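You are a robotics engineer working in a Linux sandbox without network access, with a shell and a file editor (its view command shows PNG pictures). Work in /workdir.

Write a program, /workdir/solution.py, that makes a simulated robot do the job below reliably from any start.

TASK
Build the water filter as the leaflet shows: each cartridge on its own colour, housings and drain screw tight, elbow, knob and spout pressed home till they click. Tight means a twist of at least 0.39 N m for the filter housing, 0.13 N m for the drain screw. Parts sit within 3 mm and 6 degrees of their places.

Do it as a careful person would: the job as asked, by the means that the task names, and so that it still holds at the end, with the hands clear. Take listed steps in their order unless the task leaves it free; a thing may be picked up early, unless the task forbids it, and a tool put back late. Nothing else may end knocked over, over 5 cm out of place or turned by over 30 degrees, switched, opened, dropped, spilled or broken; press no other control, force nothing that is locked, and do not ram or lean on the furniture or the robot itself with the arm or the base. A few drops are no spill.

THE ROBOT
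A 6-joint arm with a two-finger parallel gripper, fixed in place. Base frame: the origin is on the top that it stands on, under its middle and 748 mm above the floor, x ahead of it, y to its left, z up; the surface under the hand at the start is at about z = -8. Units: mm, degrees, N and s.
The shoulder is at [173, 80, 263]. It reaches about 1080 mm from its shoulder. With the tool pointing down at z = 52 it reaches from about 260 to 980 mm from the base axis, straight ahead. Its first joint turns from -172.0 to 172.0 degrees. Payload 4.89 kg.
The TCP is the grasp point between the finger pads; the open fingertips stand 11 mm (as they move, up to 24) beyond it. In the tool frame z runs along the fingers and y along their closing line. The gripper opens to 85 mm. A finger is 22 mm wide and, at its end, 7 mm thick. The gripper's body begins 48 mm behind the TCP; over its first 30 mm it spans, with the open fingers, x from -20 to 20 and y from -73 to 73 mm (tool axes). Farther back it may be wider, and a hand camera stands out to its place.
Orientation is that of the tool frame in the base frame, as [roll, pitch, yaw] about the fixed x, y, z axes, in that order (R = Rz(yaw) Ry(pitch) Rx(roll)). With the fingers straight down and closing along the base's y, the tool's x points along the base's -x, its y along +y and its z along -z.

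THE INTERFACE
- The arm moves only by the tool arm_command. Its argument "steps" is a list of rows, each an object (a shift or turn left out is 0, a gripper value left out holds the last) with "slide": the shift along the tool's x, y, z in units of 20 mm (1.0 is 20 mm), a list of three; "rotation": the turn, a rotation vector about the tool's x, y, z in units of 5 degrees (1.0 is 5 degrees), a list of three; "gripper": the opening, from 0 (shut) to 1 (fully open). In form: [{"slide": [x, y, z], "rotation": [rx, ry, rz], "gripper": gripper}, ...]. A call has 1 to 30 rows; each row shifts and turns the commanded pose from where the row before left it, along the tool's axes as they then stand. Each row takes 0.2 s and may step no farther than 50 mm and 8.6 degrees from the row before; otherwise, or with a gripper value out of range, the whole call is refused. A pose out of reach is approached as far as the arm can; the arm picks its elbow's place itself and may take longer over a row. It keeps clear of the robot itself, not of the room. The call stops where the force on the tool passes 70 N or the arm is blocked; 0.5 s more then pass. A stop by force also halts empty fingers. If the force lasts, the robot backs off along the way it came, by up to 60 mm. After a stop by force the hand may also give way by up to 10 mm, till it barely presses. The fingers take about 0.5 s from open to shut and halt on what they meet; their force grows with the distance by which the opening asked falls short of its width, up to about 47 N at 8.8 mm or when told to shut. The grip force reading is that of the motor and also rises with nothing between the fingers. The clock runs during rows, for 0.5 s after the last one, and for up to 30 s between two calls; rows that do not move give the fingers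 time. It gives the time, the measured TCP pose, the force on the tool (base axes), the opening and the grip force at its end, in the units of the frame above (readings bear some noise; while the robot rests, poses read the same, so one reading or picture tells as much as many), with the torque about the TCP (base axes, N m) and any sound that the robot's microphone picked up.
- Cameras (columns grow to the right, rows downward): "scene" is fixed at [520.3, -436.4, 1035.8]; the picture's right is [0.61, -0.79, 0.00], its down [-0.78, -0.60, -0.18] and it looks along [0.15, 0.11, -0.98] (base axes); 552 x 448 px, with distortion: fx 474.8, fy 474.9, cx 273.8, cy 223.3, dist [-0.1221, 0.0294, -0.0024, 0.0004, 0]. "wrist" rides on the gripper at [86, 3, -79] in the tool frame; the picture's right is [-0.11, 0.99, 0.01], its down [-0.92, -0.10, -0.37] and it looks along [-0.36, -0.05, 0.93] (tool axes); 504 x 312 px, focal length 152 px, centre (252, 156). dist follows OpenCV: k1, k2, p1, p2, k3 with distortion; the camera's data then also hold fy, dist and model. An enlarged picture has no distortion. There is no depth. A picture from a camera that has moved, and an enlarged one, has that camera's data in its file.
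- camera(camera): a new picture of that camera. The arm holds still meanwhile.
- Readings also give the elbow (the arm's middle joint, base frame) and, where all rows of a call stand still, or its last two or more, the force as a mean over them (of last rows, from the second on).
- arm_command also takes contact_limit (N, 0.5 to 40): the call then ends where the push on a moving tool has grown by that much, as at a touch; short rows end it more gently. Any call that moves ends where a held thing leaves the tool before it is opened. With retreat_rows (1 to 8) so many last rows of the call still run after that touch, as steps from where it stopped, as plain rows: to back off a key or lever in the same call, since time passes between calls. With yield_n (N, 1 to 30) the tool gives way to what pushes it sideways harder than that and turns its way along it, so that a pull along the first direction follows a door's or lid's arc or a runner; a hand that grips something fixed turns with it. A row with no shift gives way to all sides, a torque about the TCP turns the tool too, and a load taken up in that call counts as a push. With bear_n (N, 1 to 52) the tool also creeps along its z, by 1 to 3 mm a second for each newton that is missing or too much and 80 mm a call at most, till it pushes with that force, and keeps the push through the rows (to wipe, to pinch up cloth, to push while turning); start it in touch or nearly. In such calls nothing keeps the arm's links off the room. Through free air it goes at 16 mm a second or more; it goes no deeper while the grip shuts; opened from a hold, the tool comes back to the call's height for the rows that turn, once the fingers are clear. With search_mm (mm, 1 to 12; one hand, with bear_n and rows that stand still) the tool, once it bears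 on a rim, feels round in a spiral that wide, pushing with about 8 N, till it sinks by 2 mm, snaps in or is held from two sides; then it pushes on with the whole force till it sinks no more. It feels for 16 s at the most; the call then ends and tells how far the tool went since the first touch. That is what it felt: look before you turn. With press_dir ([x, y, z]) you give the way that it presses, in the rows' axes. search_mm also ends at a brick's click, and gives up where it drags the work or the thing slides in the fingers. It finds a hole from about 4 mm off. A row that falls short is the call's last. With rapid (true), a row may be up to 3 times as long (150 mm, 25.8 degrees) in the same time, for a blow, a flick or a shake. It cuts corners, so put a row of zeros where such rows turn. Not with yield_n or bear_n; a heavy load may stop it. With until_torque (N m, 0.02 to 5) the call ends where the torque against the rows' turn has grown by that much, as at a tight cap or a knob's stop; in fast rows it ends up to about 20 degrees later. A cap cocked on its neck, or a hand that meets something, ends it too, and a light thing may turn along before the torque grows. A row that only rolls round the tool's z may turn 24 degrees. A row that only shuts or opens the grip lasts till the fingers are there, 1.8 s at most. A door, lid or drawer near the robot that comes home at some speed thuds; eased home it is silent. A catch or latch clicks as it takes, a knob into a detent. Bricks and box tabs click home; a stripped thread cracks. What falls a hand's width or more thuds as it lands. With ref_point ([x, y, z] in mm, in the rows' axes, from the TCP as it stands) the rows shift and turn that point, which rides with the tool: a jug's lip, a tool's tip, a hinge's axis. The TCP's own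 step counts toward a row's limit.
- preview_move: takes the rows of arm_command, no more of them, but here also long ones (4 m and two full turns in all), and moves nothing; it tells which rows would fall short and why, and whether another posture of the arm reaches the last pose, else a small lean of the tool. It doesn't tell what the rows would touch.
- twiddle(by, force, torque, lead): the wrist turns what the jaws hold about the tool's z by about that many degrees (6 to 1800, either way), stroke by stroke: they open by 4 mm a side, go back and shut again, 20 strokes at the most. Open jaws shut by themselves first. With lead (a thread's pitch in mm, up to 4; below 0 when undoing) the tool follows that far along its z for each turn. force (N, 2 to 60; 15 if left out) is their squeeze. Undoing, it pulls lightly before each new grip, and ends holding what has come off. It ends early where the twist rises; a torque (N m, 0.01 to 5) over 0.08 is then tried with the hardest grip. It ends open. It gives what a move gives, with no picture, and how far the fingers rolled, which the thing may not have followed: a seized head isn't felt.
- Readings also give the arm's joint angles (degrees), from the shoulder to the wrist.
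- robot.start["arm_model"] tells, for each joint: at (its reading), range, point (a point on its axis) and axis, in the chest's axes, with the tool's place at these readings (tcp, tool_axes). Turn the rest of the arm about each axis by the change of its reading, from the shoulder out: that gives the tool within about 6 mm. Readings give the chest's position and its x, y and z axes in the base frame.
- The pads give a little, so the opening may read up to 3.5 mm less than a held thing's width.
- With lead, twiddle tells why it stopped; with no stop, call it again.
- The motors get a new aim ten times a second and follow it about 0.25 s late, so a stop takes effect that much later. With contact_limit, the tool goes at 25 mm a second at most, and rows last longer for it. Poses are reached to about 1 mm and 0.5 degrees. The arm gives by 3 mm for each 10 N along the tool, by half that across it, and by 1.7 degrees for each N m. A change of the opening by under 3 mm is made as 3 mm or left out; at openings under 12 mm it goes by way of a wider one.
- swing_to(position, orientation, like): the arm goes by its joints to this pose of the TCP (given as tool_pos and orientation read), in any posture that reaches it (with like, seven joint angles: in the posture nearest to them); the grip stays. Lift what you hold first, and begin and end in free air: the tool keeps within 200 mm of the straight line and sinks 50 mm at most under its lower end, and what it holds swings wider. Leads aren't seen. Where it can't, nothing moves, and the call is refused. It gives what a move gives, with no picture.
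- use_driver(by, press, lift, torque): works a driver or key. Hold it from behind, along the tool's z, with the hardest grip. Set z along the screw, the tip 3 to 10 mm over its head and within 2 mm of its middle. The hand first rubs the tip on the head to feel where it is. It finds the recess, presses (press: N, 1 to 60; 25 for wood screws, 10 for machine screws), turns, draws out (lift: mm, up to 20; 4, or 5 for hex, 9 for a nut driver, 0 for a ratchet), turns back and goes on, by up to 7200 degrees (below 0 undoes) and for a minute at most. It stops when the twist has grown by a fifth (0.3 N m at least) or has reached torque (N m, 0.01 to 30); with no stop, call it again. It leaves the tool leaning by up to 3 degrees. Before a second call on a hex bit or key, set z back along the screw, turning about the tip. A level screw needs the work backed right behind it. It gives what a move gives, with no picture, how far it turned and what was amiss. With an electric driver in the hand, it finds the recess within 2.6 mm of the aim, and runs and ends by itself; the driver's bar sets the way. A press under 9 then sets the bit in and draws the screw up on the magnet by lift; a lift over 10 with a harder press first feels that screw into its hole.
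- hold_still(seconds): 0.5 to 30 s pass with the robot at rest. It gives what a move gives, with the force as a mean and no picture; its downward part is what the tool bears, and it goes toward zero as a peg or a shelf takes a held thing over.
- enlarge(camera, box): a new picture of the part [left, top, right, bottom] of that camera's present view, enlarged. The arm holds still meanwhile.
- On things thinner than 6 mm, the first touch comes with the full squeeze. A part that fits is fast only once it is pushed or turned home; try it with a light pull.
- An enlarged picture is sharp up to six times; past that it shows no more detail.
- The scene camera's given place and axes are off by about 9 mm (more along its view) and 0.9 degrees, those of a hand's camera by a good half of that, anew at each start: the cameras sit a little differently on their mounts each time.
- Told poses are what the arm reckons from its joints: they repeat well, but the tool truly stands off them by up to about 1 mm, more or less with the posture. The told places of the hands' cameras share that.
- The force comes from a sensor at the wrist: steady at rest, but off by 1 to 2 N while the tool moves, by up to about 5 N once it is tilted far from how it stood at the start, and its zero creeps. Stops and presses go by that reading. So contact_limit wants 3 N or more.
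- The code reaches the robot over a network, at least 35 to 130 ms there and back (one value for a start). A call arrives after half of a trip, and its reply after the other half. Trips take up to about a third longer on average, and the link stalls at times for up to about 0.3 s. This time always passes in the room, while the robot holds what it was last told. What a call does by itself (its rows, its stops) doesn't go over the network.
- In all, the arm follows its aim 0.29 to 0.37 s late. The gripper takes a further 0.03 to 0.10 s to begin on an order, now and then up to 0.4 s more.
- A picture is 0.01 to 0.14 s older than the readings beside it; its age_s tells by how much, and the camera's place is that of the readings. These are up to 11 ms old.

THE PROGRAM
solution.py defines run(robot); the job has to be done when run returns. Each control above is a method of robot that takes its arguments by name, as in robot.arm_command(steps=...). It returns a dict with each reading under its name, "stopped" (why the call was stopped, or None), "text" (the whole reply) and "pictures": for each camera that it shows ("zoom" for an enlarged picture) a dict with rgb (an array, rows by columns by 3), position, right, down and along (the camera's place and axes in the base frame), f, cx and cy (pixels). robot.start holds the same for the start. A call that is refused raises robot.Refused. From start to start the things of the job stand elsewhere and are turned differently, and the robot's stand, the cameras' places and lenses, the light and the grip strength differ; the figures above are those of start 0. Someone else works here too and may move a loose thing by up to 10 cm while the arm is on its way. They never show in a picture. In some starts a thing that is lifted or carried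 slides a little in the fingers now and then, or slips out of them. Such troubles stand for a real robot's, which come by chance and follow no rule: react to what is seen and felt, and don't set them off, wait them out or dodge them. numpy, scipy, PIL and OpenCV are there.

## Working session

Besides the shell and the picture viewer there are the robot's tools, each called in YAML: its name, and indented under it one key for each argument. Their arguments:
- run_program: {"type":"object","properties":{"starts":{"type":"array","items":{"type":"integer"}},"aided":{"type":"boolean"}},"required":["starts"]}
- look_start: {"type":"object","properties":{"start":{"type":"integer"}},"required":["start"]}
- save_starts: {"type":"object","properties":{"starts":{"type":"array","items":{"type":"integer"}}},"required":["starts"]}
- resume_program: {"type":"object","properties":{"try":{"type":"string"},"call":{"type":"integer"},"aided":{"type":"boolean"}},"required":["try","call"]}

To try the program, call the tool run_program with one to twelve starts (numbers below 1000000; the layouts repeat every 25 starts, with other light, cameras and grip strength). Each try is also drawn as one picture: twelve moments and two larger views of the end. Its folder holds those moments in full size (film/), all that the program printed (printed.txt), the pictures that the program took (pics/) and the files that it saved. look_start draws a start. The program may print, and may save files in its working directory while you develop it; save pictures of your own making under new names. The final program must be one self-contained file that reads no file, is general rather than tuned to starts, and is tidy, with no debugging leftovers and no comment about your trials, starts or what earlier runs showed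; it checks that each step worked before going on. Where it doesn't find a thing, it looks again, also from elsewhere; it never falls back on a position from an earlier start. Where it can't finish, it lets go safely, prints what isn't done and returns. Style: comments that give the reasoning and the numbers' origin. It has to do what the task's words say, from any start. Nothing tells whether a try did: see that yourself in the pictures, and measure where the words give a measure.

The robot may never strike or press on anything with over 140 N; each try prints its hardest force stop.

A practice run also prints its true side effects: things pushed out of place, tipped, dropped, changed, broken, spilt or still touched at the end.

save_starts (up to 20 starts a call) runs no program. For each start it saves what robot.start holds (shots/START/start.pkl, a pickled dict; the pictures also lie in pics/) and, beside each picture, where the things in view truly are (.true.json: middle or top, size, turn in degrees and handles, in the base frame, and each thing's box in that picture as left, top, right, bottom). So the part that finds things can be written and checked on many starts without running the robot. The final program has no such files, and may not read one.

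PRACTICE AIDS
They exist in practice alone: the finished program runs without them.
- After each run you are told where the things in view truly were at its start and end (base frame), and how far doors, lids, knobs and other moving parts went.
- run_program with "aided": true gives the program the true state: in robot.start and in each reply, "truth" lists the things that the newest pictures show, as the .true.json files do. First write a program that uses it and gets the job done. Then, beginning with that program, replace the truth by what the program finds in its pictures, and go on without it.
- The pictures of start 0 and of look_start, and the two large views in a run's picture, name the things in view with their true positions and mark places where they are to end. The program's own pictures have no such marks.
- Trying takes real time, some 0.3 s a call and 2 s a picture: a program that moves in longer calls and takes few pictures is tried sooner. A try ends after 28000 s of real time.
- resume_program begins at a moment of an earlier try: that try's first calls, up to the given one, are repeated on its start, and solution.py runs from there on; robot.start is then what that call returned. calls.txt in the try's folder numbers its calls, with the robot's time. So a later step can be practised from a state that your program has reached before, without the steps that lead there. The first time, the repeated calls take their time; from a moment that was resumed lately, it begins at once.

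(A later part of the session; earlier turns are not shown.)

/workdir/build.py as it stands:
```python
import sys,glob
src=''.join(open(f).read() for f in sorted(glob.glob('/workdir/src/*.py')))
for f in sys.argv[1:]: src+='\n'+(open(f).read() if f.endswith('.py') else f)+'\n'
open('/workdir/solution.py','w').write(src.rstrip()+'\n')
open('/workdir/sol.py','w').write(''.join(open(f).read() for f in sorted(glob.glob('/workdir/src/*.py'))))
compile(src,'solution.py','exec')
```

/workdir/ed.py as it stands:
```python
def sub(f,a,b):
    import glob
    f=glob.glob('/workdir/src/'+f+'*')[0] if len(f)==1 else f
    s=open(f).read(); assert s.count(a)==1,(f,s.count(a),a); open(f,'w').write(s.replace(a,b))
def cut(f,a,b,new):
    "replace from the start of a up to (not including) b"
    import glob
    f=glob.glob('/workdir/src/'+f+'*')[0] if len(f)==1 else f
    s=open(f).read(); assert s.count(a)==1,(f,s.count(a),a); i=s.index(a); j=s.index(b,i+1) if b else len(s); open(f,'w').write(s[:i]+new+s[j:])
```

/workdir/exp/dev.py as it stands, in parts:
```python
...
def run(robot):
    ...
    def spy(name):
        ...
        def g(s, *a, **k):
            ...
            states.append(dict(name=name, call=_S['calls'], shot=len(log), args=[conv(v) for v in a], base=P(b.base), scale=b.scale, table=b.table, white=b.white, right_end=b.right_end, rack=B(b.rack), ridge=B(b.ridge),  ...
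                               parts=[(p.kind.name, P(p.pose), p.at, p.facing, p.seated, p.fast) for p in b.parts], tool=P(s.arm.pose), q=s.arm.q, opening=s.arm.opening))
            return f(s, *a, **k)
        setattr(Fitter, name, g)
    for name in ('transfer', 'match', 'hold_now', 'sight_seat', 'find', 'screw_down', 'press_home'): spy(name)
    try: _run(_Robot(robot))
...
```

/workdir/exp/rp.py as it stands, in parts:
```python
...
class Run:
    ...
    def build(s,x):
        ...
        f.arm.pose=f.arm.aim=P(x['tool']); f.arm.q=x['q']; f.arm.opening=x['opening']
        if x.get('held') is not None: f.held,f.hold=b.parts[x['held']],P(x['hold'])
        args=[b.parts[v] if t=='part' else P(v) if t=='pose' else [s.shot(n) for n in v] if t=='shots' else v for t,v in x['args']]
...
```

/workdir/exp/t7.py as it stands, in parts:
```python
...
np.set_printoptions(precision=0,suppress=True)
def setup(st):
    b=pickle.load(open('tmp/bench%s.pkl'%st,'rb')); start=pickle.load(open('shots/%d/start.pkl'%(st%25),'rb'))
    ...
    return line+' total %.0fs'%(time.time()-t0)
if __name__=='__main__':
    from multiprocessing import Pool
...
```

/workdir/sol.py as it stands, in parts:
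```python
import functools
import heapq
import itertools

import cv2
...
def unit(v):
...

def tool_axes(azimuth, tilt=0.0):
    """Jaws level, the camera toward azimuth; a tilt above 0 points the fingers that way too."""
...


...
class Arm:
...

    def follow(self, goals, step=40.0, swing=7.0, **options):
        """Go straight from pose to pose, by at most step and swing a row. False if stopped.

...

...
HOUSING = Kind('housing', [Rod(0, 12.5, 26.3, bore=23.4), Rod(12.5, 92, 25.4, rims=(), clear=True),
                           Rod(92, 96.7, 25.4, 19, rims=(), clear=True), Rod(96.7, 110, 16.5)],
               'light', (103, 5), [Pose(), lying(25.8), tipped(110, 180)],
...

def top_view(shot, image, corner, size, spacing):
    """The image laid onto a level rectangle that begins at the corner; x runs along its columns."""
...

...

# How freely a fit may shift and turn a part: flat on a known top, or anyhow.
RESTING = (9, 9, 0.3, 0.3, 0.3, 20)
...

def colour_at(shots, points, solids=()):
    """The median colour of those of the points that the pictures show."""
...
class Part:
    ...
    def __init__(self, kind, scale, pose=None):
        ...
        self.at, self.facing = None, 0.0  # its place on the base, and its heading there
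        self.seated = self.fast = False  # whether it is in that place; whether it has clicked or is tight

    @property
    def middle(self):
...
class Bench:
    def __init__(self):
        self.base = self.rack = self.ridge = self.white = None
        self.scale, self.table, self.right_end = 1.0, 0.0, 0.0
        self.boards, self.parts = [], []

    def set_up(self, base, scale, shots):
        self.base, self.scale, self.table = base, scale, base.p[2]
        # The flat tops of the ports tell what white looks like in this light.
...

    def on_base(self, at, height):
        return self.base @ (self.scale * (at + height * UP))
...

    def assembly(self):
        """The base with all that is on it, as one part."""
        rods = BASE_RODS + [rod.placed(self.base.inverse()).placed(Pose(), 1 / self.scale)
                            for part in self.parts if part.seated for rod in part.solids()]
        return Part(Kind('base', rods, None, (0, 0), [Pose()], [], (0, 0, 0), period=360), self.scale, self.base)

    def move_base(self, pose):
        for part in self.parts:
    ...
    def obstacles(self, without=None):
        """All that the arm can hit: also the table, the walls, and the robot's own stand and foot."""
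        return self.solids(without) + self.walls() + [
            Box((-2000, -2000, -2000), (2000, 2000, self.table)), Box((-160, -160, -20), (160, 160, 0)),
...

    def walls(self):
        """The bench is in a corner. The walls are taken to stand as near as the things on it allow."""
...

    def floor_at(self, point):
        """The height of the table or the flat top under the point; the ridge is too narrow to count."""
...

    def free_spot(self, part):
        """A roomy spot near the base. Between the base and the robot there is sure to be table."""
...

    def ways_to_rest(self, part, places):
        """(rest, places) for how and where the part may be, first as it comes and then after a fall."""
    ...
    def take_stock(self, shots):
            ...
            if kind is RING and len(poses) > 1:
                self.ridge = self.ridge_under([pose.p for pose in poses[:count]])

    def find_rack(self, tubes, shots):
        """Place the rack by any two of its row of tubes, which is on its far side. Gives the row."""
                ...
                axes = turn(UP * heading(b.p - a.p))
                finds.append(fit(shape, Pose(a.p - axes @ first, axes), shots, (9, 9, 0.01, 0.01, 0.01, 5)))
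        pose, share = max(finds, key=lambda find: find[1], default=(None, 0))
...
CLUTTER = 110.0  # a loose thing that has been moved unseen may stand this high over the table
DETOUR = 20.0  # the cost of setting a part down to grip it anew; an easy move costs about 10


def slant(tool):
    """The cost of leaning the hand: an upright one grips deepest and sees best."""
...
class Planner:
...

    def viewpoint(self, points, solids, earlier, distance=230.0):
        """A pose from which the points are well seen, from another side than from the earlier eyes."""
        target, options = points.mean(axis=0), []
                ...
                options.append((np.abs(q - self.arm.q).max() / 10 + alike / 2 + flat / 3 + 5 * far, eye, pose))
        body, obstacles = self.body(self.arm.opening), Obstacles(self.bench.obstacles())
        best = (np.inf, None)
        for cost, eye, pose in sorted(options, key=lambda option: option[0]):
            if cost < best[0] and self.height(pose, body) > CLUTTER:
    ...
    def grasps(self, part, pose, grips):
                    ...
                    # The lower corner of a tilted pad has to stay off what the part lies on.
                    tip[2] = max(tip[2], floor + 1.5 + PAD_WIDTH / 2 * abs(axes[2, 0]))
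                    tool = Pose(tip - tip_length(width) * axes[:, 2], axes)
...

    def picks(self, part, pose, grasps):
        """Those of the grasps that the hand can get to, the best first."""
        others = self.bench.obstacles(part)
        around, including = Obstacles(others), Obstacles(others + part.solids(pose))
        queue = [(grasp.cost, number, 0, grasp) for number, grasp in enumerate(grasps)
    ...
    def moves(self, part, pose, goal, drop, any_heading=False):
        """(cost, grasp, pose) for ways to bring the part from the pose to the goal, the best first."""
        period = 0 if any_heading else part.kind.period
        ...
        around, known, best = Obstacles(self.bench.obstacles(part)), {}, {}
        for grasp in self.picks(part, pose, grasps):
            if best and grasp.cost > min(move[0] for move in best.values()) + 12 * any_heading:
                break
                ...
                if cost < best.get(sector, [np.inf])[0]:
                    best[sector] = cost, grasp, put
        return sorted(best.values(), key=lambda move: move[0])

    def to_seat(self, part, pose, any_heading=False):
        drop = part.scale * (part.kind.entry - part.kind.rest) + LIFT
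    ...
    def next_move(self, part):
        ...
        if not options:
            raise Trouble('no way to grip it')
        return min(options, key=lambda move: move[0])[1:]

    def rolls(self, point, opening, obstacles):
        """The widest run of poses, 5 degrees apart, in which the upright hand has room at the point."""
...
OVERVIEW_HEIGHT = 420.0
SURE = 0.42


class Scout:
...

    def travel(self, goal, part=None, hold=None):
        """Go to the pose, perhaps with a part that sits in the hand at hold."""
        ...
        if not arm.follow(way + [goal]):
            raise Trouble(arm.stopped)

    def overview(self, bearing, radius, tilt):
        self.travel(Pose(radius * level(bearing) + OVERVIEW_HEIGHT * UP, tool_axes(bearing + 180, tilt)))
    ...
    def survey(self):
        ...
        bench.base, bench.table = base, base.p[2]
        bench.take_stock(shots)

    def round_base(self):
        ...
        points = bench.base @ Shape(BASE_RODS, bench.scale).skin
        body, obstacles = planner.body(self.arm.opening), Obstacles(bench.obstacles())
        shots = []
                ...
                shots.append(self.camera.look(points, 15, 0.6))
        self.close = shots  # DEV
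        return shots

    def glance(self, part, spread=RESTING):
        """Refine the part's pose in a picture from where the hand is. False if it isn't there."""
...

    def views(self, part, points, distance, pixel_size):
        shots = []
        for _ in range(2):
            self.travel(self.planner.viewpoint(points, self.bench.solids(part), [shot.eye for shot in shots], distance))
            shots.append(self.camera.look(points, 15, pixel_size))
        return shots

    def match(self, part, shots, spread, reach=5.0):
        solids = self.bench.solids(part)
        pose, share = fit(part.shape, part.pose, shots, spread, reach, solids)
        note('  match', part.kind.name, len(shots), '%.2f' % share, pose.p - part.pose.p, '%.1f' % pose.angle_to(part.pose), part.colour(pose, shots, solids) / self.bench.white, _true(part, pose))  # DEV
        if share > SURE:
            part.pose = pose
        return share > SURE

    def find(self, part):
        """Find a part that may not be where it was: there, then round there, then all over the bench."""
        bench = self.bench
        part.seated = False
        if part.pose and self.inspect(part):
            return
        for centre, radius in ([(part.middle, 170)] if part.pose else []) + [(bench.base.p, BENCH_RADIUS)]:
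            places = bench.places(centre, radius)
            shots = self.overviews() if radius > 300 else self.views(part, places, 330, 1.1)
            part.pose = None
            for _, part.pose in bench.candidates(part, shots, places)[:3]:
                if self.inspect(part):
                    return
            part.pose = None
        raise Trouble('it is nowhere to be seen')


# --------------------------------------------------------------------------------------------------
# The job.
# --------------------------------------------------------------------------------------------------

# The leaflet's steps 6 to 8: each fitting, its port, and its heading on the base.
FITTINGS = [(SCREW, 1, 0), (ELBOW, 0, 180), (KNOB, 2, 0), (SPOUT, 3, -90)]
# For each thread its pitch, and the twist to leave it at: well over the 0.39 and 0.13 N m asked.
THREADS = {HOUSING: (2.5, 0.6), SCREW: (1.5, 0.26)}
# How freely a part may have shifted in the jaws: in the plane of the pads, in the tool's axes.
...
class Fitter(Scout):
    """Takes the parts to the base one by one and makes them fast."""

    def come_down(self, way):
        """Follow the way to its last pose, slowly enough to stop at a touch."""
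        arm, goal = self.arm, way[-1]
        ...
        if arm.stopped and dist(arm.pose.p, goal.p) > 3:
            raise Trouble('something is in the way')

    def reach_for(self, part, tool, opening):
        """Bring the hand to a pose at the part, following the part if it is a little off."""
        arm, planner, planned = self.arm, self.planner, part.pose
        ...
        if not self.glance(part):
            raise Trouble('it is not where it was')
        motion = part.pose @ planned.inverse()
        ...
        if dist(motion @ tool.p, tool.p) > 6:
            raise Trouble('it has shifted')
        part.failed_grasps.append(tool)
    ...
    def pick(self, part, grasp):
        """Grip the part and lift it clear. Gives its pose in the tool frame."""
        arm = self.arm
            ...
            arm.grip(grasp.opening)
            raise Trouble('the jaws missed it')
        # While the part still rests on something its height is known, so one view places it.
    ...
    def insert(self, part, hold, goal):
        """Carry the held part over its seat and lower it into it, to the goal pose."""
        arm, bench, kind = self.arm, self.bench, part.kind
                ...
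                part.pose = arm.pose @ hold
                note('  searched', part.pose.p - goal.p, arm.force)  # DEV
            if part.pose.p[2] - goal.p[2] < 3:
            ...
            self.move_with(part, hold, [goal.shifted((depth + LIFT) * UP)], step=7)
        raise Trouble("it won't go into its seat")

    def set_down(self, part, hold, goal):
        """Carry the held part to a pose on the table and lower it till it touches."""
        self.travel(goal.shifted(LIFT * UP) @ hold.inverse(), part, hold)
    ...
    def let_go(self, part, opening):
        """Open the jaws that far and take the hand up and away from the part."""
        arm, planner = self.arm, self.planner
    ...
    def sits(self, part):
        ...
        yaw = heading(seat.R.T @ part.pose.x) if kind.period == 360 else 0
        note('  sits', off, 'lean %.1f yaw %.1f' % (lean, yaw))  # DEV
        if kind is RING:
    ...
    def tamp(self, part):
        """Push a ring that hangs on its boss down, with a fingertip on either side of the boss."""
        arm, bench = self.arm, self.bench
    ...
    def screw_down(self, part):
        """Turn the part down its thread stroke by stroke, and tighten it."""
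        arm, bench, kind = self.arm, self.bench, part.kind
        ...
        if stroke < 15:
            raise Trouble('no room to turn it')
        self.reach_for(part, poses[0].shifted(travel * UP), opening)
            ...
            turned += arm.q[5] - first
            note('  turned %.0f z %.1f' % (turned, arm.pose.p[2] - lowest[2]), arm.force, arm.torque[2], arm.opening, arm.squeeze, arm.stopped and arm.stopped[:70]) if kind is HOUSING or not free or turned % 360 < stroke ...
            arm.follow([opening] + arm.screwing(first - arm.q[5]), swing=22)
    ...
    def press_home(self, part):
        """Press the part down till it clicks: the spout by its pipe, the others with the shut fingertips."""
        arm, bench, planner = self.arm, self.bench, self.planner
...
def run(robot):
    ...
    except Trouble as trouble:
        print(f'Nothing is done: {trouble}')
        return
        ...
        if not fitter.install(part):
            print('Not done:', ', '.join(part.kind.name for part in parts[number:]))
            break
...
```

View /workdir/tmp/m1.png

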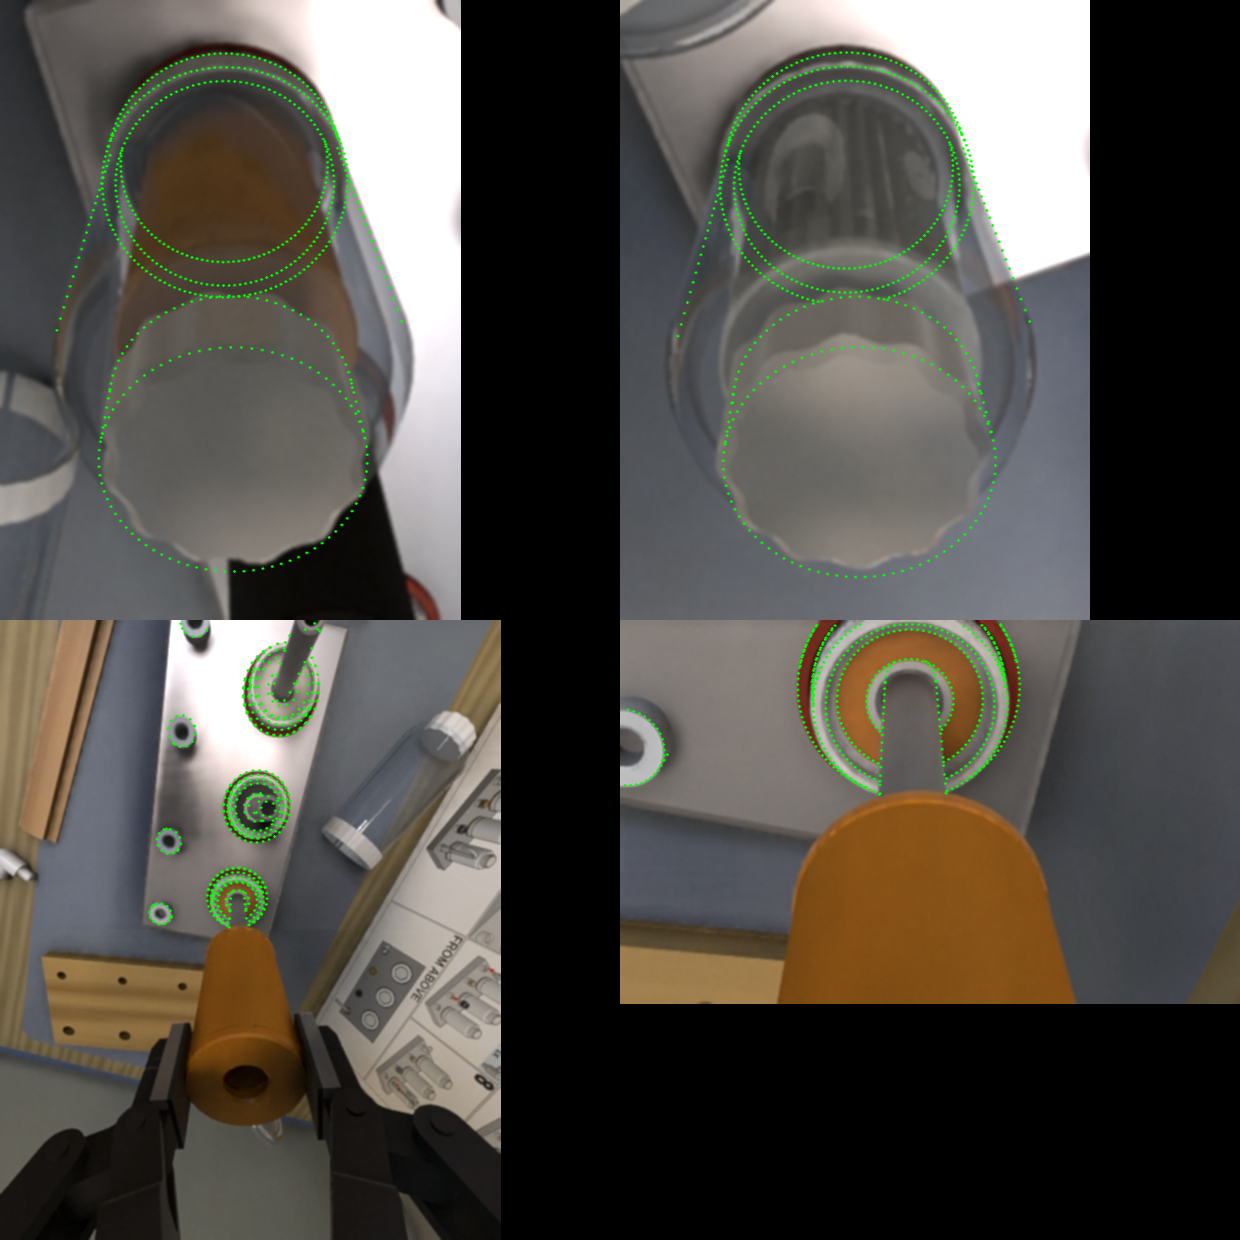

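```bash
cd /workdir && python3 - <<'EOF'
from ed import *
# parts
sub('c',"""Rod(92, 96.7, 25.4, 19, rims=(), clear=True), Rod(96.7, 110, 16.5)],""",
"""Rod(92, 96.7, 25.4, 19, rims=(), clear=True), Rod(96.7, 108.4, 16.3),
                           Rod(108.4, 110, 16.3, 13, rims=(), clear=True)],""")
# vision: seek
sub('d',"def top_view(shot,",'''def seek(shape, poses, shifts, shots, spread, solids=(), frame=None):
    """As fit, from those of the poses and their shifts that suit the pictures best."""
    scores = np.array([line_scores(shape, pose, shifts, shots, solids) for pose in poses])
    guesses = [poses[k].shifted(shifts[scores[k].argmax()]) for k in np.argsort(-scores.max(axis=1))[:3]]
    return max((fit(shape, guess, shots, spread, 3.0, solids, frame) for guess in guesses), key=lambda found: found[1])


def top_view(shot,''')
# bench
sub('f',"""        self.base = self.rack = self.ridge = self.white = None
        self.scale, self.table, self.right_end = 1.0, 0.0, 0.0
        self.boards, self.parts = [], []
""","""        self.base = self.centre = self.rack = self.ridge = self.white = None
        self.scale, self.table, self.right_end = 1.0, 0.0, 0.0
        self.boards, self.walls, self.parts = [], [], []
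""")
sub('f',"self.base, self.scale, self.table = base, scale, base.p[2]","self.base, self.centre, self.scale, self.table = base, base.p, scale, base.p[2]")
sub('f',"self.walls() + [","self.walls + [")
cut('f',"    def walls(self):","    def floor_at",'''    def place_walls(self):
        """The bench is in a corner. The walls are taken to stand as near as the things on it allow."""
        if self.boards and self.rack:
            board = min(self.boards, key=lambda board: dist(board.middle, self.centre))
            frame = Pose(board.pose @ (board.half * (0, -1, 1)), turn(UP * heading(board.pose.x)))
            things = [self.rack.middle + 60 * frame.x] + [part.middle for part in self.parts if part.pose]
            self.right_end = max(self.right_end, frame.local(things)[:, 0].max() + 70)
            self.walls = [Box((-2000, 0, -2000), (2000, 500, 2000), frame),
                          Box((self.right_end, -2000, -2000), (self.right_end + 500, 2000, 2000), frame)]

''')
cut('f',"    def free_spot(self, part):","    def ways_to_rest",'''    def spare_poses(self, part):
        """The part's usual rests on a roomy spot within easy reach. Other work lies farther from the base."""
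        spots = ground_grid(self.centre, 290, self.table, 15)
        room = np.min([solid.distance(spots + 5 * UP) for solid in self.solids(part)], axis=0)
        # The base gets more room than the rest, because it grows tall.
        room = np.minimum(room, self.tops()[0].distance(spots) - 40)
        spot = spots[np.argmax(np.minimum(room, 100) - 0.3 * np.abs(np.linalg.norm(spots, axis=1) - 600))]
        return [rest.shifted(spot - (rest @ part.shape.middle) * (1, 1, 0)) for rest in part.rests()[:2]]

''')
sub('f',"""                self.ridge = self.ridge_under([pose.p for pose in poses[:count]])
""","""                self.ridge = self.ridge_under([pose.p for pose in poses[:count]])
        self.place_walls()
""")
# planner
sub('g',"def viewpoint(self, points, solids, earlier, distance=230.0):","def viewpoint(self, points, body, part, earlier, distance):")
sub('g','''"""A pose from which the points are well seen, from another side than from the earlier eyes."""''','''"""A pose that shows the points, which may be the part's, from another side than the earlier eyes."""''')
sub('g',"""        body, obstacles = self.body(self.arm.opening), Obstacles(self.bench.obstacles())
        best = (np.inf, None)
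        for cost, eye""","""        solids, obstacles = self.bench.solids(part), Obstacles(self.bench.obstacles(self.bench.held))
        best = (np.inf, None)
        for cost, eye""")
sub('g',"floor + 1.5 + PAD_WIDTH","floor + 1.1 + PAD_WIDTH")
sub('g','''    def picks(self, part, pose, grasps):
        """Those of the grasps that the hand can get to, the best first."""
        others = self.bench.obstacles(part)
''','''    def picks(self, part, pose, grasps, others):
        """Those of the grasps that the hand can get to among the other solids, the best first."""
''')
sub('g',"for grasp in self.picks(part, pose, grasps):","for grasp in self.picks(part, pose, grasps, around.solids):")
cut('g',"    def to_seat(self","    def rolls(",'''    def moves_aside(self, part):
        return sorted((move for goal in self.bench.spare_poses(part)
                       for move in self.moves(part, part.pose, goal, LIFT, any_heading=True)), key=cost_of)

    def move_to_seat(self, part, pose):
        """The best move into the seat. A part that has to face a certain way may get there by stages."""
        seat, drop = self.bench.seat(part, part.kind.rest), part.scale * (part.kind.entry - part.kind.rest) + LIFT
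        moves = self.moves(part, pose, seat, drop) + [Move(np.inf, None, None)]
        if part.kind.period == 360 and moves[0].cost > 1.5 * DETOUR:
            wrong = pose.angle_to(seat) if dist(pose.p, seat.p) < 9 else 360
            moves += [Move(cost + DETOUR * (1 + put.angle_to(seat) / 180), grasp, put)
                      for cost, grasp, put in self.moves(part, pose, seat, drop, any_heading=True)
                      if put.angle_to(seat) < wrong - 25]
        return min(moves, key=cost_of)

    def next_move(self, part):
        """The move into the seat, or else one to a spot where the part can be gripped better."""
        best = self.move_to_seat(part, part.pose)
        bearable = (3 + (part.kind.period == 360)) * DETOUR
        for move in self.moves_aside(part) if best.cost > bearable else ():
            if move.cost + bearable < best.cost:
                onward = self.move_to_seat(part, move.goal).cost
                best = min(best, move._replace(cost=move.cost + DETOUR + onward), key=cost_of)
        if best.cost == np.inf:
            raise Trouble('no way to grip it')
        return best

    def hemmed_in(self, part):
        """Whether the part will be much harder to get at once the housings stand on the base."""
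        bench = self.bench
        housings = [rod.placed(Pose(bench.on_base(at, HOUSING.home)), bench.scale)
                    for at in BOSSES for rod in HOUSING.rods]

        def cost(more):
            grasps = self.grasps(part, part.pose, part.kind.grips)
            return next(map(cost_of, self.picks(part, part.pose, grasps, bench.obstacles(part) + more)), np.inf)

        return min(rod.distance(part.middle) for rod in housings) < 150 and cost(housings) > cost([]) + 2 * DETOUR

    def way_to_unload(self, part, grasp):
        """The spare pose in which the part, held as it is, is best set down."""
        around, options = Obstacles(self.bench.obstacles(part)), [Move(np.inf, grasp, None)]
        rolls = range(0, 360, part.kind.period or 30)
        for rest, spin, roll in itertools.product(self.bench.spare_poses(part), range(0, 360, 45), rolls):
            goal = rest.turned(turn(UP * spin), rest @ part.shape.middle) @ Pose(R=turn(UP * roll))
            cost = slant(goal @ grasp.hold.inverse())
            if cost < 8:
                options.append(Move(cost + self.put_cost(part, grasp, goal.shifted(2 * UP), LIFT, around), grasp, goal))
        return min(options, key=cost_of).goal

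''')
sub('g',"best[sector] = cost, grasp, put\n        return sorted(best.values(), key=lambda move: move[0])","best[sector] = Move(cost, grasp, put)\n        return sorted(best.values(), key=cost_of)")
sub('g',"min(move[0] for move in best.values())","min(map(cost_of, best.values()))")
sub('g','''"""(cost, grasp, pose) for ways to bring''','''"""Ways to bring''')
sub('g',"def slant(tool):","""Move = collections.namedtuple('Move', 'cost grasp goal')
cost_of = operator.attrgetter('cost')


def slant(tool):""")
sub('g',"an easy move costs about 10\n\n\n","an easy move costs about 10\n\n")
sub('a',"import functools\nimport heapq\nimport itertools\n","import collections\nimport functools\nimport heapq\nimport itertools\nimport operator\n")
sub('f',"        self.boards, self.walls, self.parts = [], [], []\n","        self.boards, self.walls, self.parts = [], [], []\n        self.held = self.hold = None  # the part in the jaws, and its pose in the tool frame\n")
# scout
cut('h',"    def travel(self","    def overview(self",'''    def body(self):
        part = self.bench.held
        return self.planner.body(self.arm.opening, self.bench.hold @ part.shape.skin if part else ())

    def keep_track(self):
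        """Update where the held part is. Jaws that have shut have lost it."""
        bench = self.bench
        if bench.held:
            bench.held.pose = self.arm.pose @ bench.hold
            if self.arm.opening < 2:
                bench.held = None
                raise Trouble('it has slipped out of the jaws')

    def travel(self, goal):
        arm, bench = self.arm, self.bench
        arm.unloaded()
        way = self.planner.route(arm.pose, goal, self.body(), Obstacles(bench.obstacles(bench.held)))
        arm.follow(way + [goal])
        self.keep_track()
        if arm.stopped:
            raise Trouble(arm.stopped)

''')
sub('h',"SURE = 0.42\n","SURE = 0.45  # in a close view, a part is there if this share of its outline is\n")
sub('h',"""        bench.take_stock(shots)
""","""        bench.discs = bench.disc_colours(close)
        bench.take_stock(shots)
""")
sub('h',"        self.close = shots  # DEV\n","")
sub('h',"body, obstacles = planner.body(self.arm.opening), Obstacles","body, obstacles = self.body(), Obstacles")
sub('f',"self.boards, self.walls, self.parts = [], [], []","self.boards, self.walls, self.discs, self.parts = [], [], [], []")
sub('f',"    def on_base(self",'''    def disc_colours(self, shots):
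        """The kind of cartridge for each boss: the order in which the discs best show their tones."""
        discs = [np.array([self.on_base(at + 13.4 * level(angle), DISC_TOP) for angle in range(0, 360, 15)])
                 for at in BOSSES]
        logs = [np.log(colour_at(shots, disc, self.solids()) + 8) for disc in discs]
        return max(itertools.permutations(CARTRIDGES),
                   key=lambda kinds: sum(TONES[kind.tone](*log) for kind, log in zip(kinds, logs)))

    def on_base(self''')
cut('h',"    def glance(self",None,'''    def views(self, part, points, distance, pixel_size):
        """Pictures of the points from two sides."""
        shots = []
        for _ in range(2):
            self.travel(self.planner.viewpoint(points, self.body(), part, [shot.eye for shot in shots], distance))
            shots.append(self.camera.look(points, 15, pixel_size))
        return shots

    def glance(self, part, spread=RESTING):
        """Refine the part's pose in a picture from where the hand is. False if it isn't there."""
        return self.match(part, [self.camera.look(part.pose @ part.shape.skin)], spread)

    def inspect(self, part):
        """The same, but more freely and from two sides."""
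        return self.match(part, self.views(part, part.pose @ part.shape.skin, 230, 0.45), LOOSE)

    def match(self, part, shots, spread):
        solids = self.bench.solids(part)
        pose, share = fit(part.shape, part.pose, shots, spread, 5.0, solids)
        # A long part that has shifted along its axis still has its flanks in place, so look round too.
        other, rival = seek(part.shape, [part.pose], ground_grid((0, 0), 15, 0, 1.2), shots, spread, solids)
        if rival > share + 0.05:
            note('  rival %.2f %.2f' % (share, rival), other.p - pose.p)  # DEV
            pose, share = other, rival
        note('  match', part.kind.name, len(shots), '%.2f' % share, pose @ part.shape.middle - part.middle, '%.1f' % angle_between(pose.z, part.pose.z), _true(part, pose))  # DEV
        if share > SURE:
            part.pose = pose
        return share > SURE

    def find(self, part):
        """Find a part that may not be where it was: there, then round there, then all over the bench."""
        bench = self.bench
        if part.pose and self.inspect(part):
            return
        for centre, radius in ([(part.middle, 170)] if part.pose else []) + [(bench.centre, BENCH_RADIUS)]:
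            places = bench.places(centre, radius)
            shots = self.overviews() if radius == BENCH_RADIUS else self.views(part, places, 330, 1.1)
            part.pose = None
            for _, part.pose in bench.candidates(part, shots, places)[:3]:
                if self.inspect(part):
                    bench.place_walls()
                    return
            part.pose = None
        raise Trouble('it is nowhere to be seen')

    def sight_base(self):
        """Measure the base anew from where the hand is. False if it had to be sought from elsewhere."""
        bench = self.bench
        shape = bench.assembly()
        solids = [solid for part in bench.parts if part.pose and not part.seated for solid in part.solids()]
        shot = self.camera.look(bench.base @ shape.skin, 15, 0.9)
        pose, share = fit(shape, bench.base, [shot], FLAT, 5.0, solids)
        note('  base %.2f' % share, pose.p - bench.base.p, '%.2f' % pose.angle_to(bench.base), pose.p)  # DEV
        if share > 0.33:
            bench.move_base(pose)
            return True
        for radius, sweep in ((130, 30), (200, 180)):
            places = ground_grid(bench.base.p, radius + 100, bench.table + 50, 40)
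            shots = self.views(None, places, 2 * radius + 120, 1.1)
            poses = [bench.base.turned(turn(UP * yaw)) for yaw in np.arange(-sweep, sweep, 2.5)]
            pose, share = seek(shape, poses, ground_grid((0, 0), radius, 0), shots, FLAT)
            note('  base sought %.2f' % share, pose.p - bench.base.p, '%.2f' % pose.angle_to(bench.base), pose.p)  # DEV
            if share > 0.33:
                bench.move_base(pose)
                return False
        raise Trouble('the base is nowhere to be seen')

    def sight_seat(self, part):
        """The same, and most closely where the part is to go."""
        bench = self.bench
        if not self.sight_base():
            return False
        seat = bench.seat(part, 0)
        guide = Shape(PORT_RODS if part.kind.entry == PORT_TOP else BOSS_RODS, bench.scale)
        shot = self.camera.look(seat @ guide.skin, 8, 0.3)
        solids = [solid for solid in bench.solids() if solid.distance(seat @ guide.skin).max() > 2]
        pose, share = fit(guide, seat, [shot], (0.7, 0.7, 0.01, 0.01, 0.01, 0.01), 2.0, solids)
        note('  guide %.2f' % share, pose.p - seat.p)  # DEV
        if share > 0.3:
            bench.move_base(bench.base.shifted(pose.p - seat.p))
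        return True

    def sight_hold(self):
        """See whether the held part has slid in the jaws, and allow for it."""
        arm, bench = self.arm, self.bench
        part, pose, shape = bench.held, arm.pose @ bench.hold, bench.held.shape
        pads = arm.pose @ Pose((tip_length(arm.opening) - GRIP_DEPTH) * UP)
        shot = self.camera.look(pose @ shape.skin, 15)
        stayed = fit(shape, pose, [shot], np.full(6, 0.3), 1.5, frame=pads)[1]
        slid, share = fit(shape, pose, [shot], SLIPPED, 5.0, frame=pads)
        if stayed < SURE:
            shot = self.camera.look(pose @ shape.skin, 20 + shape.reach, 0.6)
            poses = [pose.turned(turn(angle * pads.y), pads.p) for angle in np.arange(-45, 45, 120 / shape.reach)]
            shifts = ground_grid((0, 0), 18, 0, 1.5)[:, [0, 2, 1]] @ pads.R.T
            slid, share = max((slid, share), seek(shape, poses, shifts, [shot], SLIPPED, frame=pads),
                              key=lambda found: found[1])
        # One view tells little along its sight lines, so only a shift across them counts.
        before, after = pose @ shape.skin, slid @ shape.skin
        aside = np.linalg.norm(np.cross(after - before, unit(before - shot.eye)), axis=1).max()
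        note('  in hand %.2f %.2f aside %.1f' % (stayed, share, aside), arm.pose.R.T @ (slid @ shape.middle - pose @ shape.middle), turn_vector(arm.pose.R.T @ slid.R @ pose.R.T @ arm.pose.R), _true(part, pose), _true(part, slid))  # DEV
        if aside > 1.2 and share > max(stayed + 0.05, 0.3):
            bench.hold = arm.pose.inverse() @ slid
        self.keep_track()


''')
cut('f',"    def assembly(self):","    def move_base",'''    def assembly(self):
        """The shape of the base with all that is on it."""
        return Shape([rod.placed(Pose(), self.scale) for rod in BASE_RODS]
                     + [rod.placed(self.base.inverse()) for part in self.parts if part.seated for rod in part.solids()])

''')
cut('e',"# How freely a fit may","def colour_at",'''# How freely a fit may shift and turn a thing along and about x, y and z:
FLAT = (9, 9, 0.01, 0.01, 0.01, 5)  # a large one, flat on the table
RESTING = (9, 9, 0.3, 0.3, 0.3, 20)  # a part on a top of known height
SEATED = (0.8, 0.8, 6, 2, 2, 20)  # a part in its seat
SLIPPED = (3, 0.4, 4, 1, 10, 2)  # a part between the pads, in the tool's axes
LOOSE = (9, 9, 5, 6, 6, 20)


''')
sub('f',"shots, (9, 9, 0.01, 0.01, 0.01, 5)))","shots, FLAT))")
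EOF
cat > src/i_job.py <<'EOF'
# --------------------------------------------------------------------------------------------------
# The job.
# --------------------------------------------------------------------------------------------------

# The leaflet's steps 6 to 8: each fitting, its port, and its heading on the base.
FITTINGS = [(SCREW, PORTS[1], 0), (ELBOW, PORTS[0], 180), (KNOB, PORTS[2], 0), (SPOUT, PORTS[3], -90)]
# For each thread its pitch, and the twist to leave it at: well over the 0.39 and 0.13 N m asked.
THREADS = {HOUSING: (2.5, 0.56), SCREW: (1.5, 0.26)}


class Fitter(Scout):
    """Takes the parts to the base one by one and makes them fast."""

    def come_down(self, way):
        """Follow the way to its last pose, slowly enough to stop at a touch."""
        arm, goal = self.arm, way[-1]
        arm.unloaded()
        if arm.follow(way[:-1] + [goal.shifted(8 * unit(way[-2].p - goal.p))], contact_limit=8):
            arm.trim()
            arm.follow([goal], step=3, contact_limit=6)
        if arm.stopped and dist(arm.pose.p, goal.p) > 3:
            raise Blocked('something is in the way')

    def reach_for(self, part, tool, opening):
        """Bring the hand to a pose at the part, following the part if it is a little off."""
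        planner, planned = self.planner, part.pose
        way = planner.way_out(tool, opening, Obstacles(self.bench.obstacles()), planner.hover(part, planned))[1]
        self.travel(way[-1])
        if not (self.sight_base() if part.seated else self.glance(part)):
            raise Trouble('it is not where it was')
        if part.seated and part.kind.entry == PORT_TOP:
            self.glance(part, (1, 1, 0.3, 0.1, 0.1, 3))
        motion = part.pose @ planned.inverse()
        if abs(planned.z[2]) > 0.9 and part.kind.period < 360:
            motion = Pose(part.middle - planned @ part.shape.middle)
        if dist(motion @ tool.p, tool.p) > 6:
            raise Trouble('it has shifted')
        part.failed_grasps.append(tool)
        self.arm.grip(opening)
        self.come_down([motion @ pose for pose in way[::-1]])
        part.failed_grasps.pop()

    def pick(self, part, grasp):
        """Grip the part and lift it clear."""
        arm, bench = self.arm, self.bench
        flip = part.pose.inverse() @ grasp.tool @ grasp.hold
        self.reach_for(part, grasp.tool, grasp.opening)
        arm.grip(0)
        note('  gripped', arm.opening, '%.1f' % grasp.width, arm.force, arm.squeeze)  # DEV
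        # The pads give by up to 3.5 mm.
        if abs(arm.opening - grasp.width) > 3.5:
            part.failed_grasps.append(grasp.tool)
            arm.grip(grasp.opening - RELEASE)
            raise Trouble('the jaws missed it')
        # While the part still rests on something its height is known, so one view places it.
        part.pose = part.pose @ flip
        lean = 0.7 if abs(part.pose.z[2]) > 0.999 else 3
        self.glance(part, (3, 3, 0.4, lean, lean, 8))
        bench.held, bench.hold = part, arm.pose.inverse() @ part.pose
        # No part weighs more than 2 N, the base five times that.
        if not self.carry(part.pose.shifted(LIFT * UP), contact_limit=6) and arm.opening > grasp.width - 3.5:
            part.failed_grasps.append(grasp.tool)
            if dist(arm.pose.p, grasp.tool.p) < LIFT / 2:
                arm.bear(1)
                bench.held = None
                raise Trouble("it doesn't come up")

    def carry(self, *poses, **options):
        """Move the held part straight through the poses. False if that was stopped."""
        done = self.arm.follow([pose @ self.bench.hold.inverse() for pose in poses], **options)
        self.keep_track()
        return done

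    def insert(self, part, goal):
        """Carry the held part over its seat and lower it into it, to the goal pose."""
        arm, bench, planner = self.arm, self.bench, self.planner
        on_base, depth = bench.base.inverse() @ goal, part.scale * (part.kind.entry - part.kind.rest)
        for _ in range(4):
            above = (bench.base @ on_base).shifted((depth + LIFT) * UP) @ bench.hold.inverse()
            self.travel(above)
            self.sight_hold()
            if not self.sight_seat(part):
                continue
            goal = bench.base @ on_base
            tool = goal @ bench.hold.inverse()
            if planner.least_gap(tool, planner.body(arm.opening + RELEASE), Obstacles(bench.obstacles(part))) < -2.5:
                raise Trouble('held like this, it leaves the hand no room')
            if dist(tool.p[:2], above.p[:2]) < 10 and tool.angle_to(above) < 5 and self.lower(part, goal, depth):
                return
        raise Trouble("it won't go into its seat")

    def lower(self, part, goal, depth):
        """Lower the held part to the goal, feeling for the way where it catches. False if it stays caught."""
        arm = self.arm

        def left():
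            self.keep_track()
            return part.pose.p[2] - goal.p[2]

        for height in (12, 7, 3):
            arm.trim()
            if not self.carry(goal.shifted((depth + height) * UP), contact_limit=6):
                break
        note('  over', part.pose.p - goal.p)  # DEV
        for _ in range(3):
            # At 10 mm/s the arm's lag adds only some 10 N to a touch; down a tube it may go faster.
            for height, step in [(depth - 5, 2), (9, 5)] * int(depth > 20) + [(-4, 2)]:
                if height < left() and not arm.shift((height - left()) * UP, step=step, contact_limit=4):
                    break
            caught = left()
            note('  down', part.pose.p - goal.p, arm.force, arm.stopped and arm.stopped[:40])  # DEV
            if caught > 2.5 and part.kind is not RING:
                # It may slide off a chamfer. A spiral in its hole would drag the base along.
                arm.bear(7)
                if left() > max(caught - 2, 2.5):
                    arm.bear(8, search_mm=4)
                arm.bear(1)
                left()  # DEV
                note('  searched', part.pose.p - goal.p, arm.force)  # DEV
            if left() < 3:
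                return True
            if left() > caught - 2:
                break
        arm.shift((depth + LIFT - left()) * UP, step=7)
        self.keep_track()
        return False

    def set_down(self, goal):
        """Carry the held part to a pose on the table and lower it till it touches."""
        self.travel(goal.shifted(LIFT * UP) @ self.bench.hold.inverse())
        self.sight_hold()
        self.arm.trim()
        self.carry(goal.shifted(10 * UP), goal.shifted(-8 * UP), step=2, contact_limit=4)

    def let_go(self, part, opening):
        """Open the jaws that far and take the hand up and away from the part."""
        arm, planner = self.arm, self.planner
        opening = min(opening, FULL_OPENING)
        arm.grip(opening)
        arm.unloaded()
        self.bench.held = None
        height = planner.hover(part, part.pose) if part.pose else CLUTTER
        way = planner.way_out(arm.pose, opening, Obstacles(self.bench.obstacles()), height)[1]
        arm.follow(way[1:] + [FULL_OPENING])

    def transfer(self, part, move):
        """Make one move with the part, into its seat or aside."""
        note('  plan az %.0f tilt %.0f -> az %.0f tilt %.0f cost %.0f %.0f' % (heading(move.grasp.tool.y) + 90, np.degrees(np.arcsin(move.grasp.tool.x[2])), heading((move.goal @ move.grasp.hold.inverse()).y) + 90, np.degrees(np.arcsin((move.goal @ move.grasp.hold.inverse()).x[2])), move.grasp.cost, move.cost), move.goal.p)  # DEV
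        self.pick(part, move.grasp)
        if self.over_seat(part, move.goal):
            self.insert(part, move.goal)
        else:
            self.set_down(move.goal)
        self.let_go(part, self.arm.opening + RELEASE)

    def over_seat(self, part, pose):
        return part.at is not None and pose is not None and dist(pose.p[:2], self.bench.seat(part, 0).p[:2]) < 10

    def locate(self, part):
        """See where the part is, and whether that is in its seat and the right way round."""
        bench, kind = self.bench, part.kind

        def settled():
            height = kind.home if part.fast or kind is RING else kind.rest
            return Pose(bench.on_base(part.at, height), turn(UP * heading(part.pose.x)))

        expected = self.over_seat(part, part.pose)
        if expected:
            part.pose = settled()
        if not (expected and self.glance(part, SEATED) and self.sits(part)):
            if expected:
                self.sight_base()
                part.pose = settled()
            if part.fast:
                self.inspect(part)
            else:
                part.seated = False
                self.find(part)
        part.seated = part.fast or part.at is not None and self.sits(part)
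        if part.seated:
            part.proud = part.middle[2] - (bench.seat(part, kind.home) @ part.shape.middle)[2]
            note('  proud %.1f' % part.proud)  # DEV
            if kind is not RING:
                part.pose = settled()

    def sits(self, part):
        kind, seat = part.kind, self.bench.seat(part, part.kind.home if part.fast else part.kind.rest)
        off = seat.local(part.middle) - part.shape.middle
        lean = angle_between(part.pose.z * np.sign(part.pose.z[2]) if kind.two_ended else part.pose.z, UP)
        yaw = heading(seat.R.T @ part.pose.x) if kind.period == 360 else 0
        note('  sits', off, 'lean %.1f yaw %.1f' % (lean, yaw))  # DEV
        if kind is RING:
            return np.hypot(*off[:2]) < 5 and lean < 30
        foot = off if kind.two_ended else seat.local(part.pose.p)
        return np.hypot(*foot[:2]) < 3 and off[2] < 3 and lean < 6 and abs(yaw) < 3.5

    def tamp(self, part):
        """Push a ring that hangs on its boss down, with a fingertip on either side of the boss."""
        arm, bench = self.arm, self.bench
        opening = 2 * BOSS_RADIUS * bench.scale + 2.5
        tips = bench.on_base(part.at, PLATE_TOP + 5)
        poses = self.planner.rolls(tips + tip_length(opening) * UP, opening, Obstacles(bench.obstacles(part)))
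        # The jaws close along the ring's slope, so that one finger meets its highest point.
        tool = max(poses, key=lambda pose: abs(pose.y @ unit(part.pose.z * (1, 1, 0))) - pose.angle_to(arm.pose) / 900)
        self.reach_for(part, tool.shifted(28 * UP), opening)
        arm.shift(-30 * UP, step=3, contact_limit=8)
        note('  tamped', arm.pose.p - tool.p, arm.force)  # DEV
        arm.shift(3 * UP)
        self.let_go(part, opening + 3)

    def screw_down(self, part):
        """Turn the part down its thread stroke by stroke, and tighten it."""
        arm, bench, kind = self.arm, self.bench, part.kind
        pitch, twist = THREADS[kind]
        _, height, width, _ = kind.grips[0]
        width, opening = width * part.scale, width * part.scale + 8
        lowest = bench.on_base(part.at, kind.home + height - GRIP_DEPTH) + tip_length(width) * UP
        poses = self.planner.rolls(lowest, opening, Obstacles(bench.obstacles(part)))
        stroke = 5 * (len(poses) - 1)
        note('  stroke', stroke)  # DEV
        if stroke < 15:
            raise Trouble('no room to turn it')
        self.reach_for(part, poses[0].shifted(part.scale * (kind.rest - kind.home) * UP), opening)
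        first, idle = arm.q[5], arm.torque[2]

        def regrip(closed):
            arm.unloaded()
            back = arm.screwing(first - arm.q[5])[:-1] + [Pose(arm.pose.p, poses[0].R)] * 2
            arm.follow([opening] + back + [closed], swing=22)

        # A light grip slips at the thread's end, before the base turns or the thread strips.
        light, needed, turned = width - 1.8, 360 * (kind.rest - kind.home) / pitch, 0.0
        arm.grip(light)
        for _ in range(int(2 * needed / stroke) + 3):
            advance = min(pitch * part.scale * stroke / 360, arm.pose.p[2] - lowest[2])
            swing = 5 if kind is HOUSING and turned + stroke > 0.75 * needed else 15
            arm.follow(arm.screwing(stroke, advance), swing=swing, until_torque=twist / 3)
            turned += arm.q[5] - first
            note('  turned %.0f' % turned, arm.pose.p - lowest, arm.force, arm.torque[2], arm.opening, arm.squeeze, arm.stopped and arm.stopped[:40]) if kind is HOUSING or arm.stopped or turned % 360 < stroke else 0  # DEV
            if arm.stopped or arm.torque[2] > idle + twist / 3:
                regrip(0)
                part.fast = self.tighten(idle + twist, min(0.7 * stroke, 40), 12 * (kind is HOUSING))
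                if part.fast:
                    break
            regrip(light)
        self.let_go(part, opening)

    def tighten(self, twist, room, weight):
        """Turn on in small steps till the twist, read between them, is that high."""
        arm = self.arm
        # Leaning on the part holds the base against the twist; the arm gives 3 mm for 10 N.
        lean = 0.3 * weight * UP
        arm.shift(-lean)
        for _ in range(int(room / 2)):
            arm.follow(arm.screwing(2))
            note('    twist', arm.q[5], arm.torque[2], arm.force)  # DEV
            if arm.torque[2] > twist:
                return True
        arm.shift(lean)
        return False

    def press_home(self, part):
        """Press the part down till it clicks: the spout by its pipe, the others with the shut fingertips."""
        arm, planner, others = self.arm, self.planner, self.bench.obstacles(part)
        if part.kind is SPOUT:
            grasp = next(planner.picks(part, part.pose, planner.grasps(part, part.pose, SPOUT.grips[:1]), others), None)
            if grasp is None:
                raise Trouble('no way to grip it')
            self.reach_for(part, grasp.tool, grasp.opening)
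            arm.grip(0)
        else:
            poses = planner.rolls(part.pose @ ((2 * part.shape.middle[2] + tip_length(0)) * UP), 0, Obstacles(others))
            self.reach_for(part, poses[len(poses) // 2].shifted(5 * UP), 0)
            arm.shift(-10 * UP, step=2, contact_limit=4)
        # A push fit takes up to 49 N; the last pushes add to the 52 N that bearing gives at most.
        for force in (10, 25, 40, 52, 52, None, None, None):
            if force:
                arm.bear(force)
            else:
                arm.shift(-1.5 * UP)
            note('  press', force, arm.pose.p, arm.force, arm.heard)  # DEV
            part.fast = 'snap' in arm.heard or 'click' in arm.heard
            if part.fast:
                break
        arm.bear(1)
        self.let_go(part, arm.opening + STRADDLE * (part.kind is SPOUT))

    def recover(self, part, trouble):
        """Free the hand, and see how things stand now."""
        arm, bench = self.arm, self.bench
        arm.rest()
        if bench.held and arm.opening > 2:
            goal = self.planner.way_to_unload(part, Grasp(arm.pose, arm.pose @ bench.hold, arm.opening, 0))
            if goal:
                self.set_down(goal)
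            else:
                self.carry(part.pose.shifted(-400 * UP), contact_limit=4)
        if arm.opening < FULL_OPENING - 3 or isinstance(trouble, Blocked):
            self.let_go(part, arm.opening + RELEASE)
        if isinstance(trouble, Blocked):
            near = [other for other in bench.parts if other is not part and other.pose and not other.seated
                    and dist(other.middle[:2], arm.pose.p[:2]) < 200]
            self.sight_base()
            for other in near:
                self.find(other)
        self.locate(part)

    def work_on(self, part, step):
        """Repeat the step, which tells when there is no more to do, and get over any trouble. False if it fails."""
        trouble = None
        for _ in range(12):
            try:
                if trouble or not part.pose:
                    self.recover(part, trouble)
                    trouble = None
                if step(part):
                    return True
                self.locate(part)
            except Trouble as new:
                print(f'{part.kind.name}: {new}')
                trouble = new
        return False

    def install(self, part):
        kind = part.kind
        if not part.seated:
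            self.arm.heard = ''
            self.transfer(part, self.planner.next_move(part))
        elif kind in THREADS and not part.fast:
            self.screw_down(part)
        elif kind in (ELBOW, KNOB, SPOUT) and not part.fast:
            self.press_home(part)
        elif kind is RING and part.proud > 1.5:
            self.tamp(part)
        else:
            return part.proud < 3
        return False

    def move_clear(self, part):
        moves = self.planner.moves_aside(part) if self.planner.hemmed_in(part) else []
        if moves:
            self.transfer(part, moves[0])
        return not moves

    def steps(self):
        """The leaflet's steps: each kind of part, its place on the base and its heading there."""
        bench = self.bench
        # The hand mostly comes from the robot's side, so the farthest boss is served first.
        order = np.argsort([-np.linalg.norm(bench.on_base(at, 0)) for at in BOSSES])
        return [(row[boss], BOSSES[boss], 0) for row in ([RING] * 3, [TUBE] * 3, bench.discs, [HOUSING] * 3)
                for boss in order] + FITTINGS

    def build(self):
        """Take the steps in their order. Gives the names of the parts that are left."""
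        bench, steps = self.bench, self.steps()
        for number, (kind, at, facing) in enumerate(steps):
            loose = [part for part in bench.parts if part.at is None]
            # While only the rings are on, the hand still gets at what lies close by the base.
            for part in loose if number == 3 else ():
                if part.kind not in (TUBE, SPOUT):
                    self.work_on(part, self.move_clear)
            part = min((part for part in loose if part.kind is kind), key=self.planner.pick_cost)
            part.at, part.facing = at, facing
            note('PART', number, part.kind.name, part.at[0])  # DEV
            if not self.work_on(part, self.install):
                return [kind.name for kind, _, _ in steps[number:]]
        return []

    def stand_back(self):
        """Set down what may still be held, and lift the open hand clear."""
        arm, part = self.arm, self.bench.held
        arm.unloaded()
        if part:
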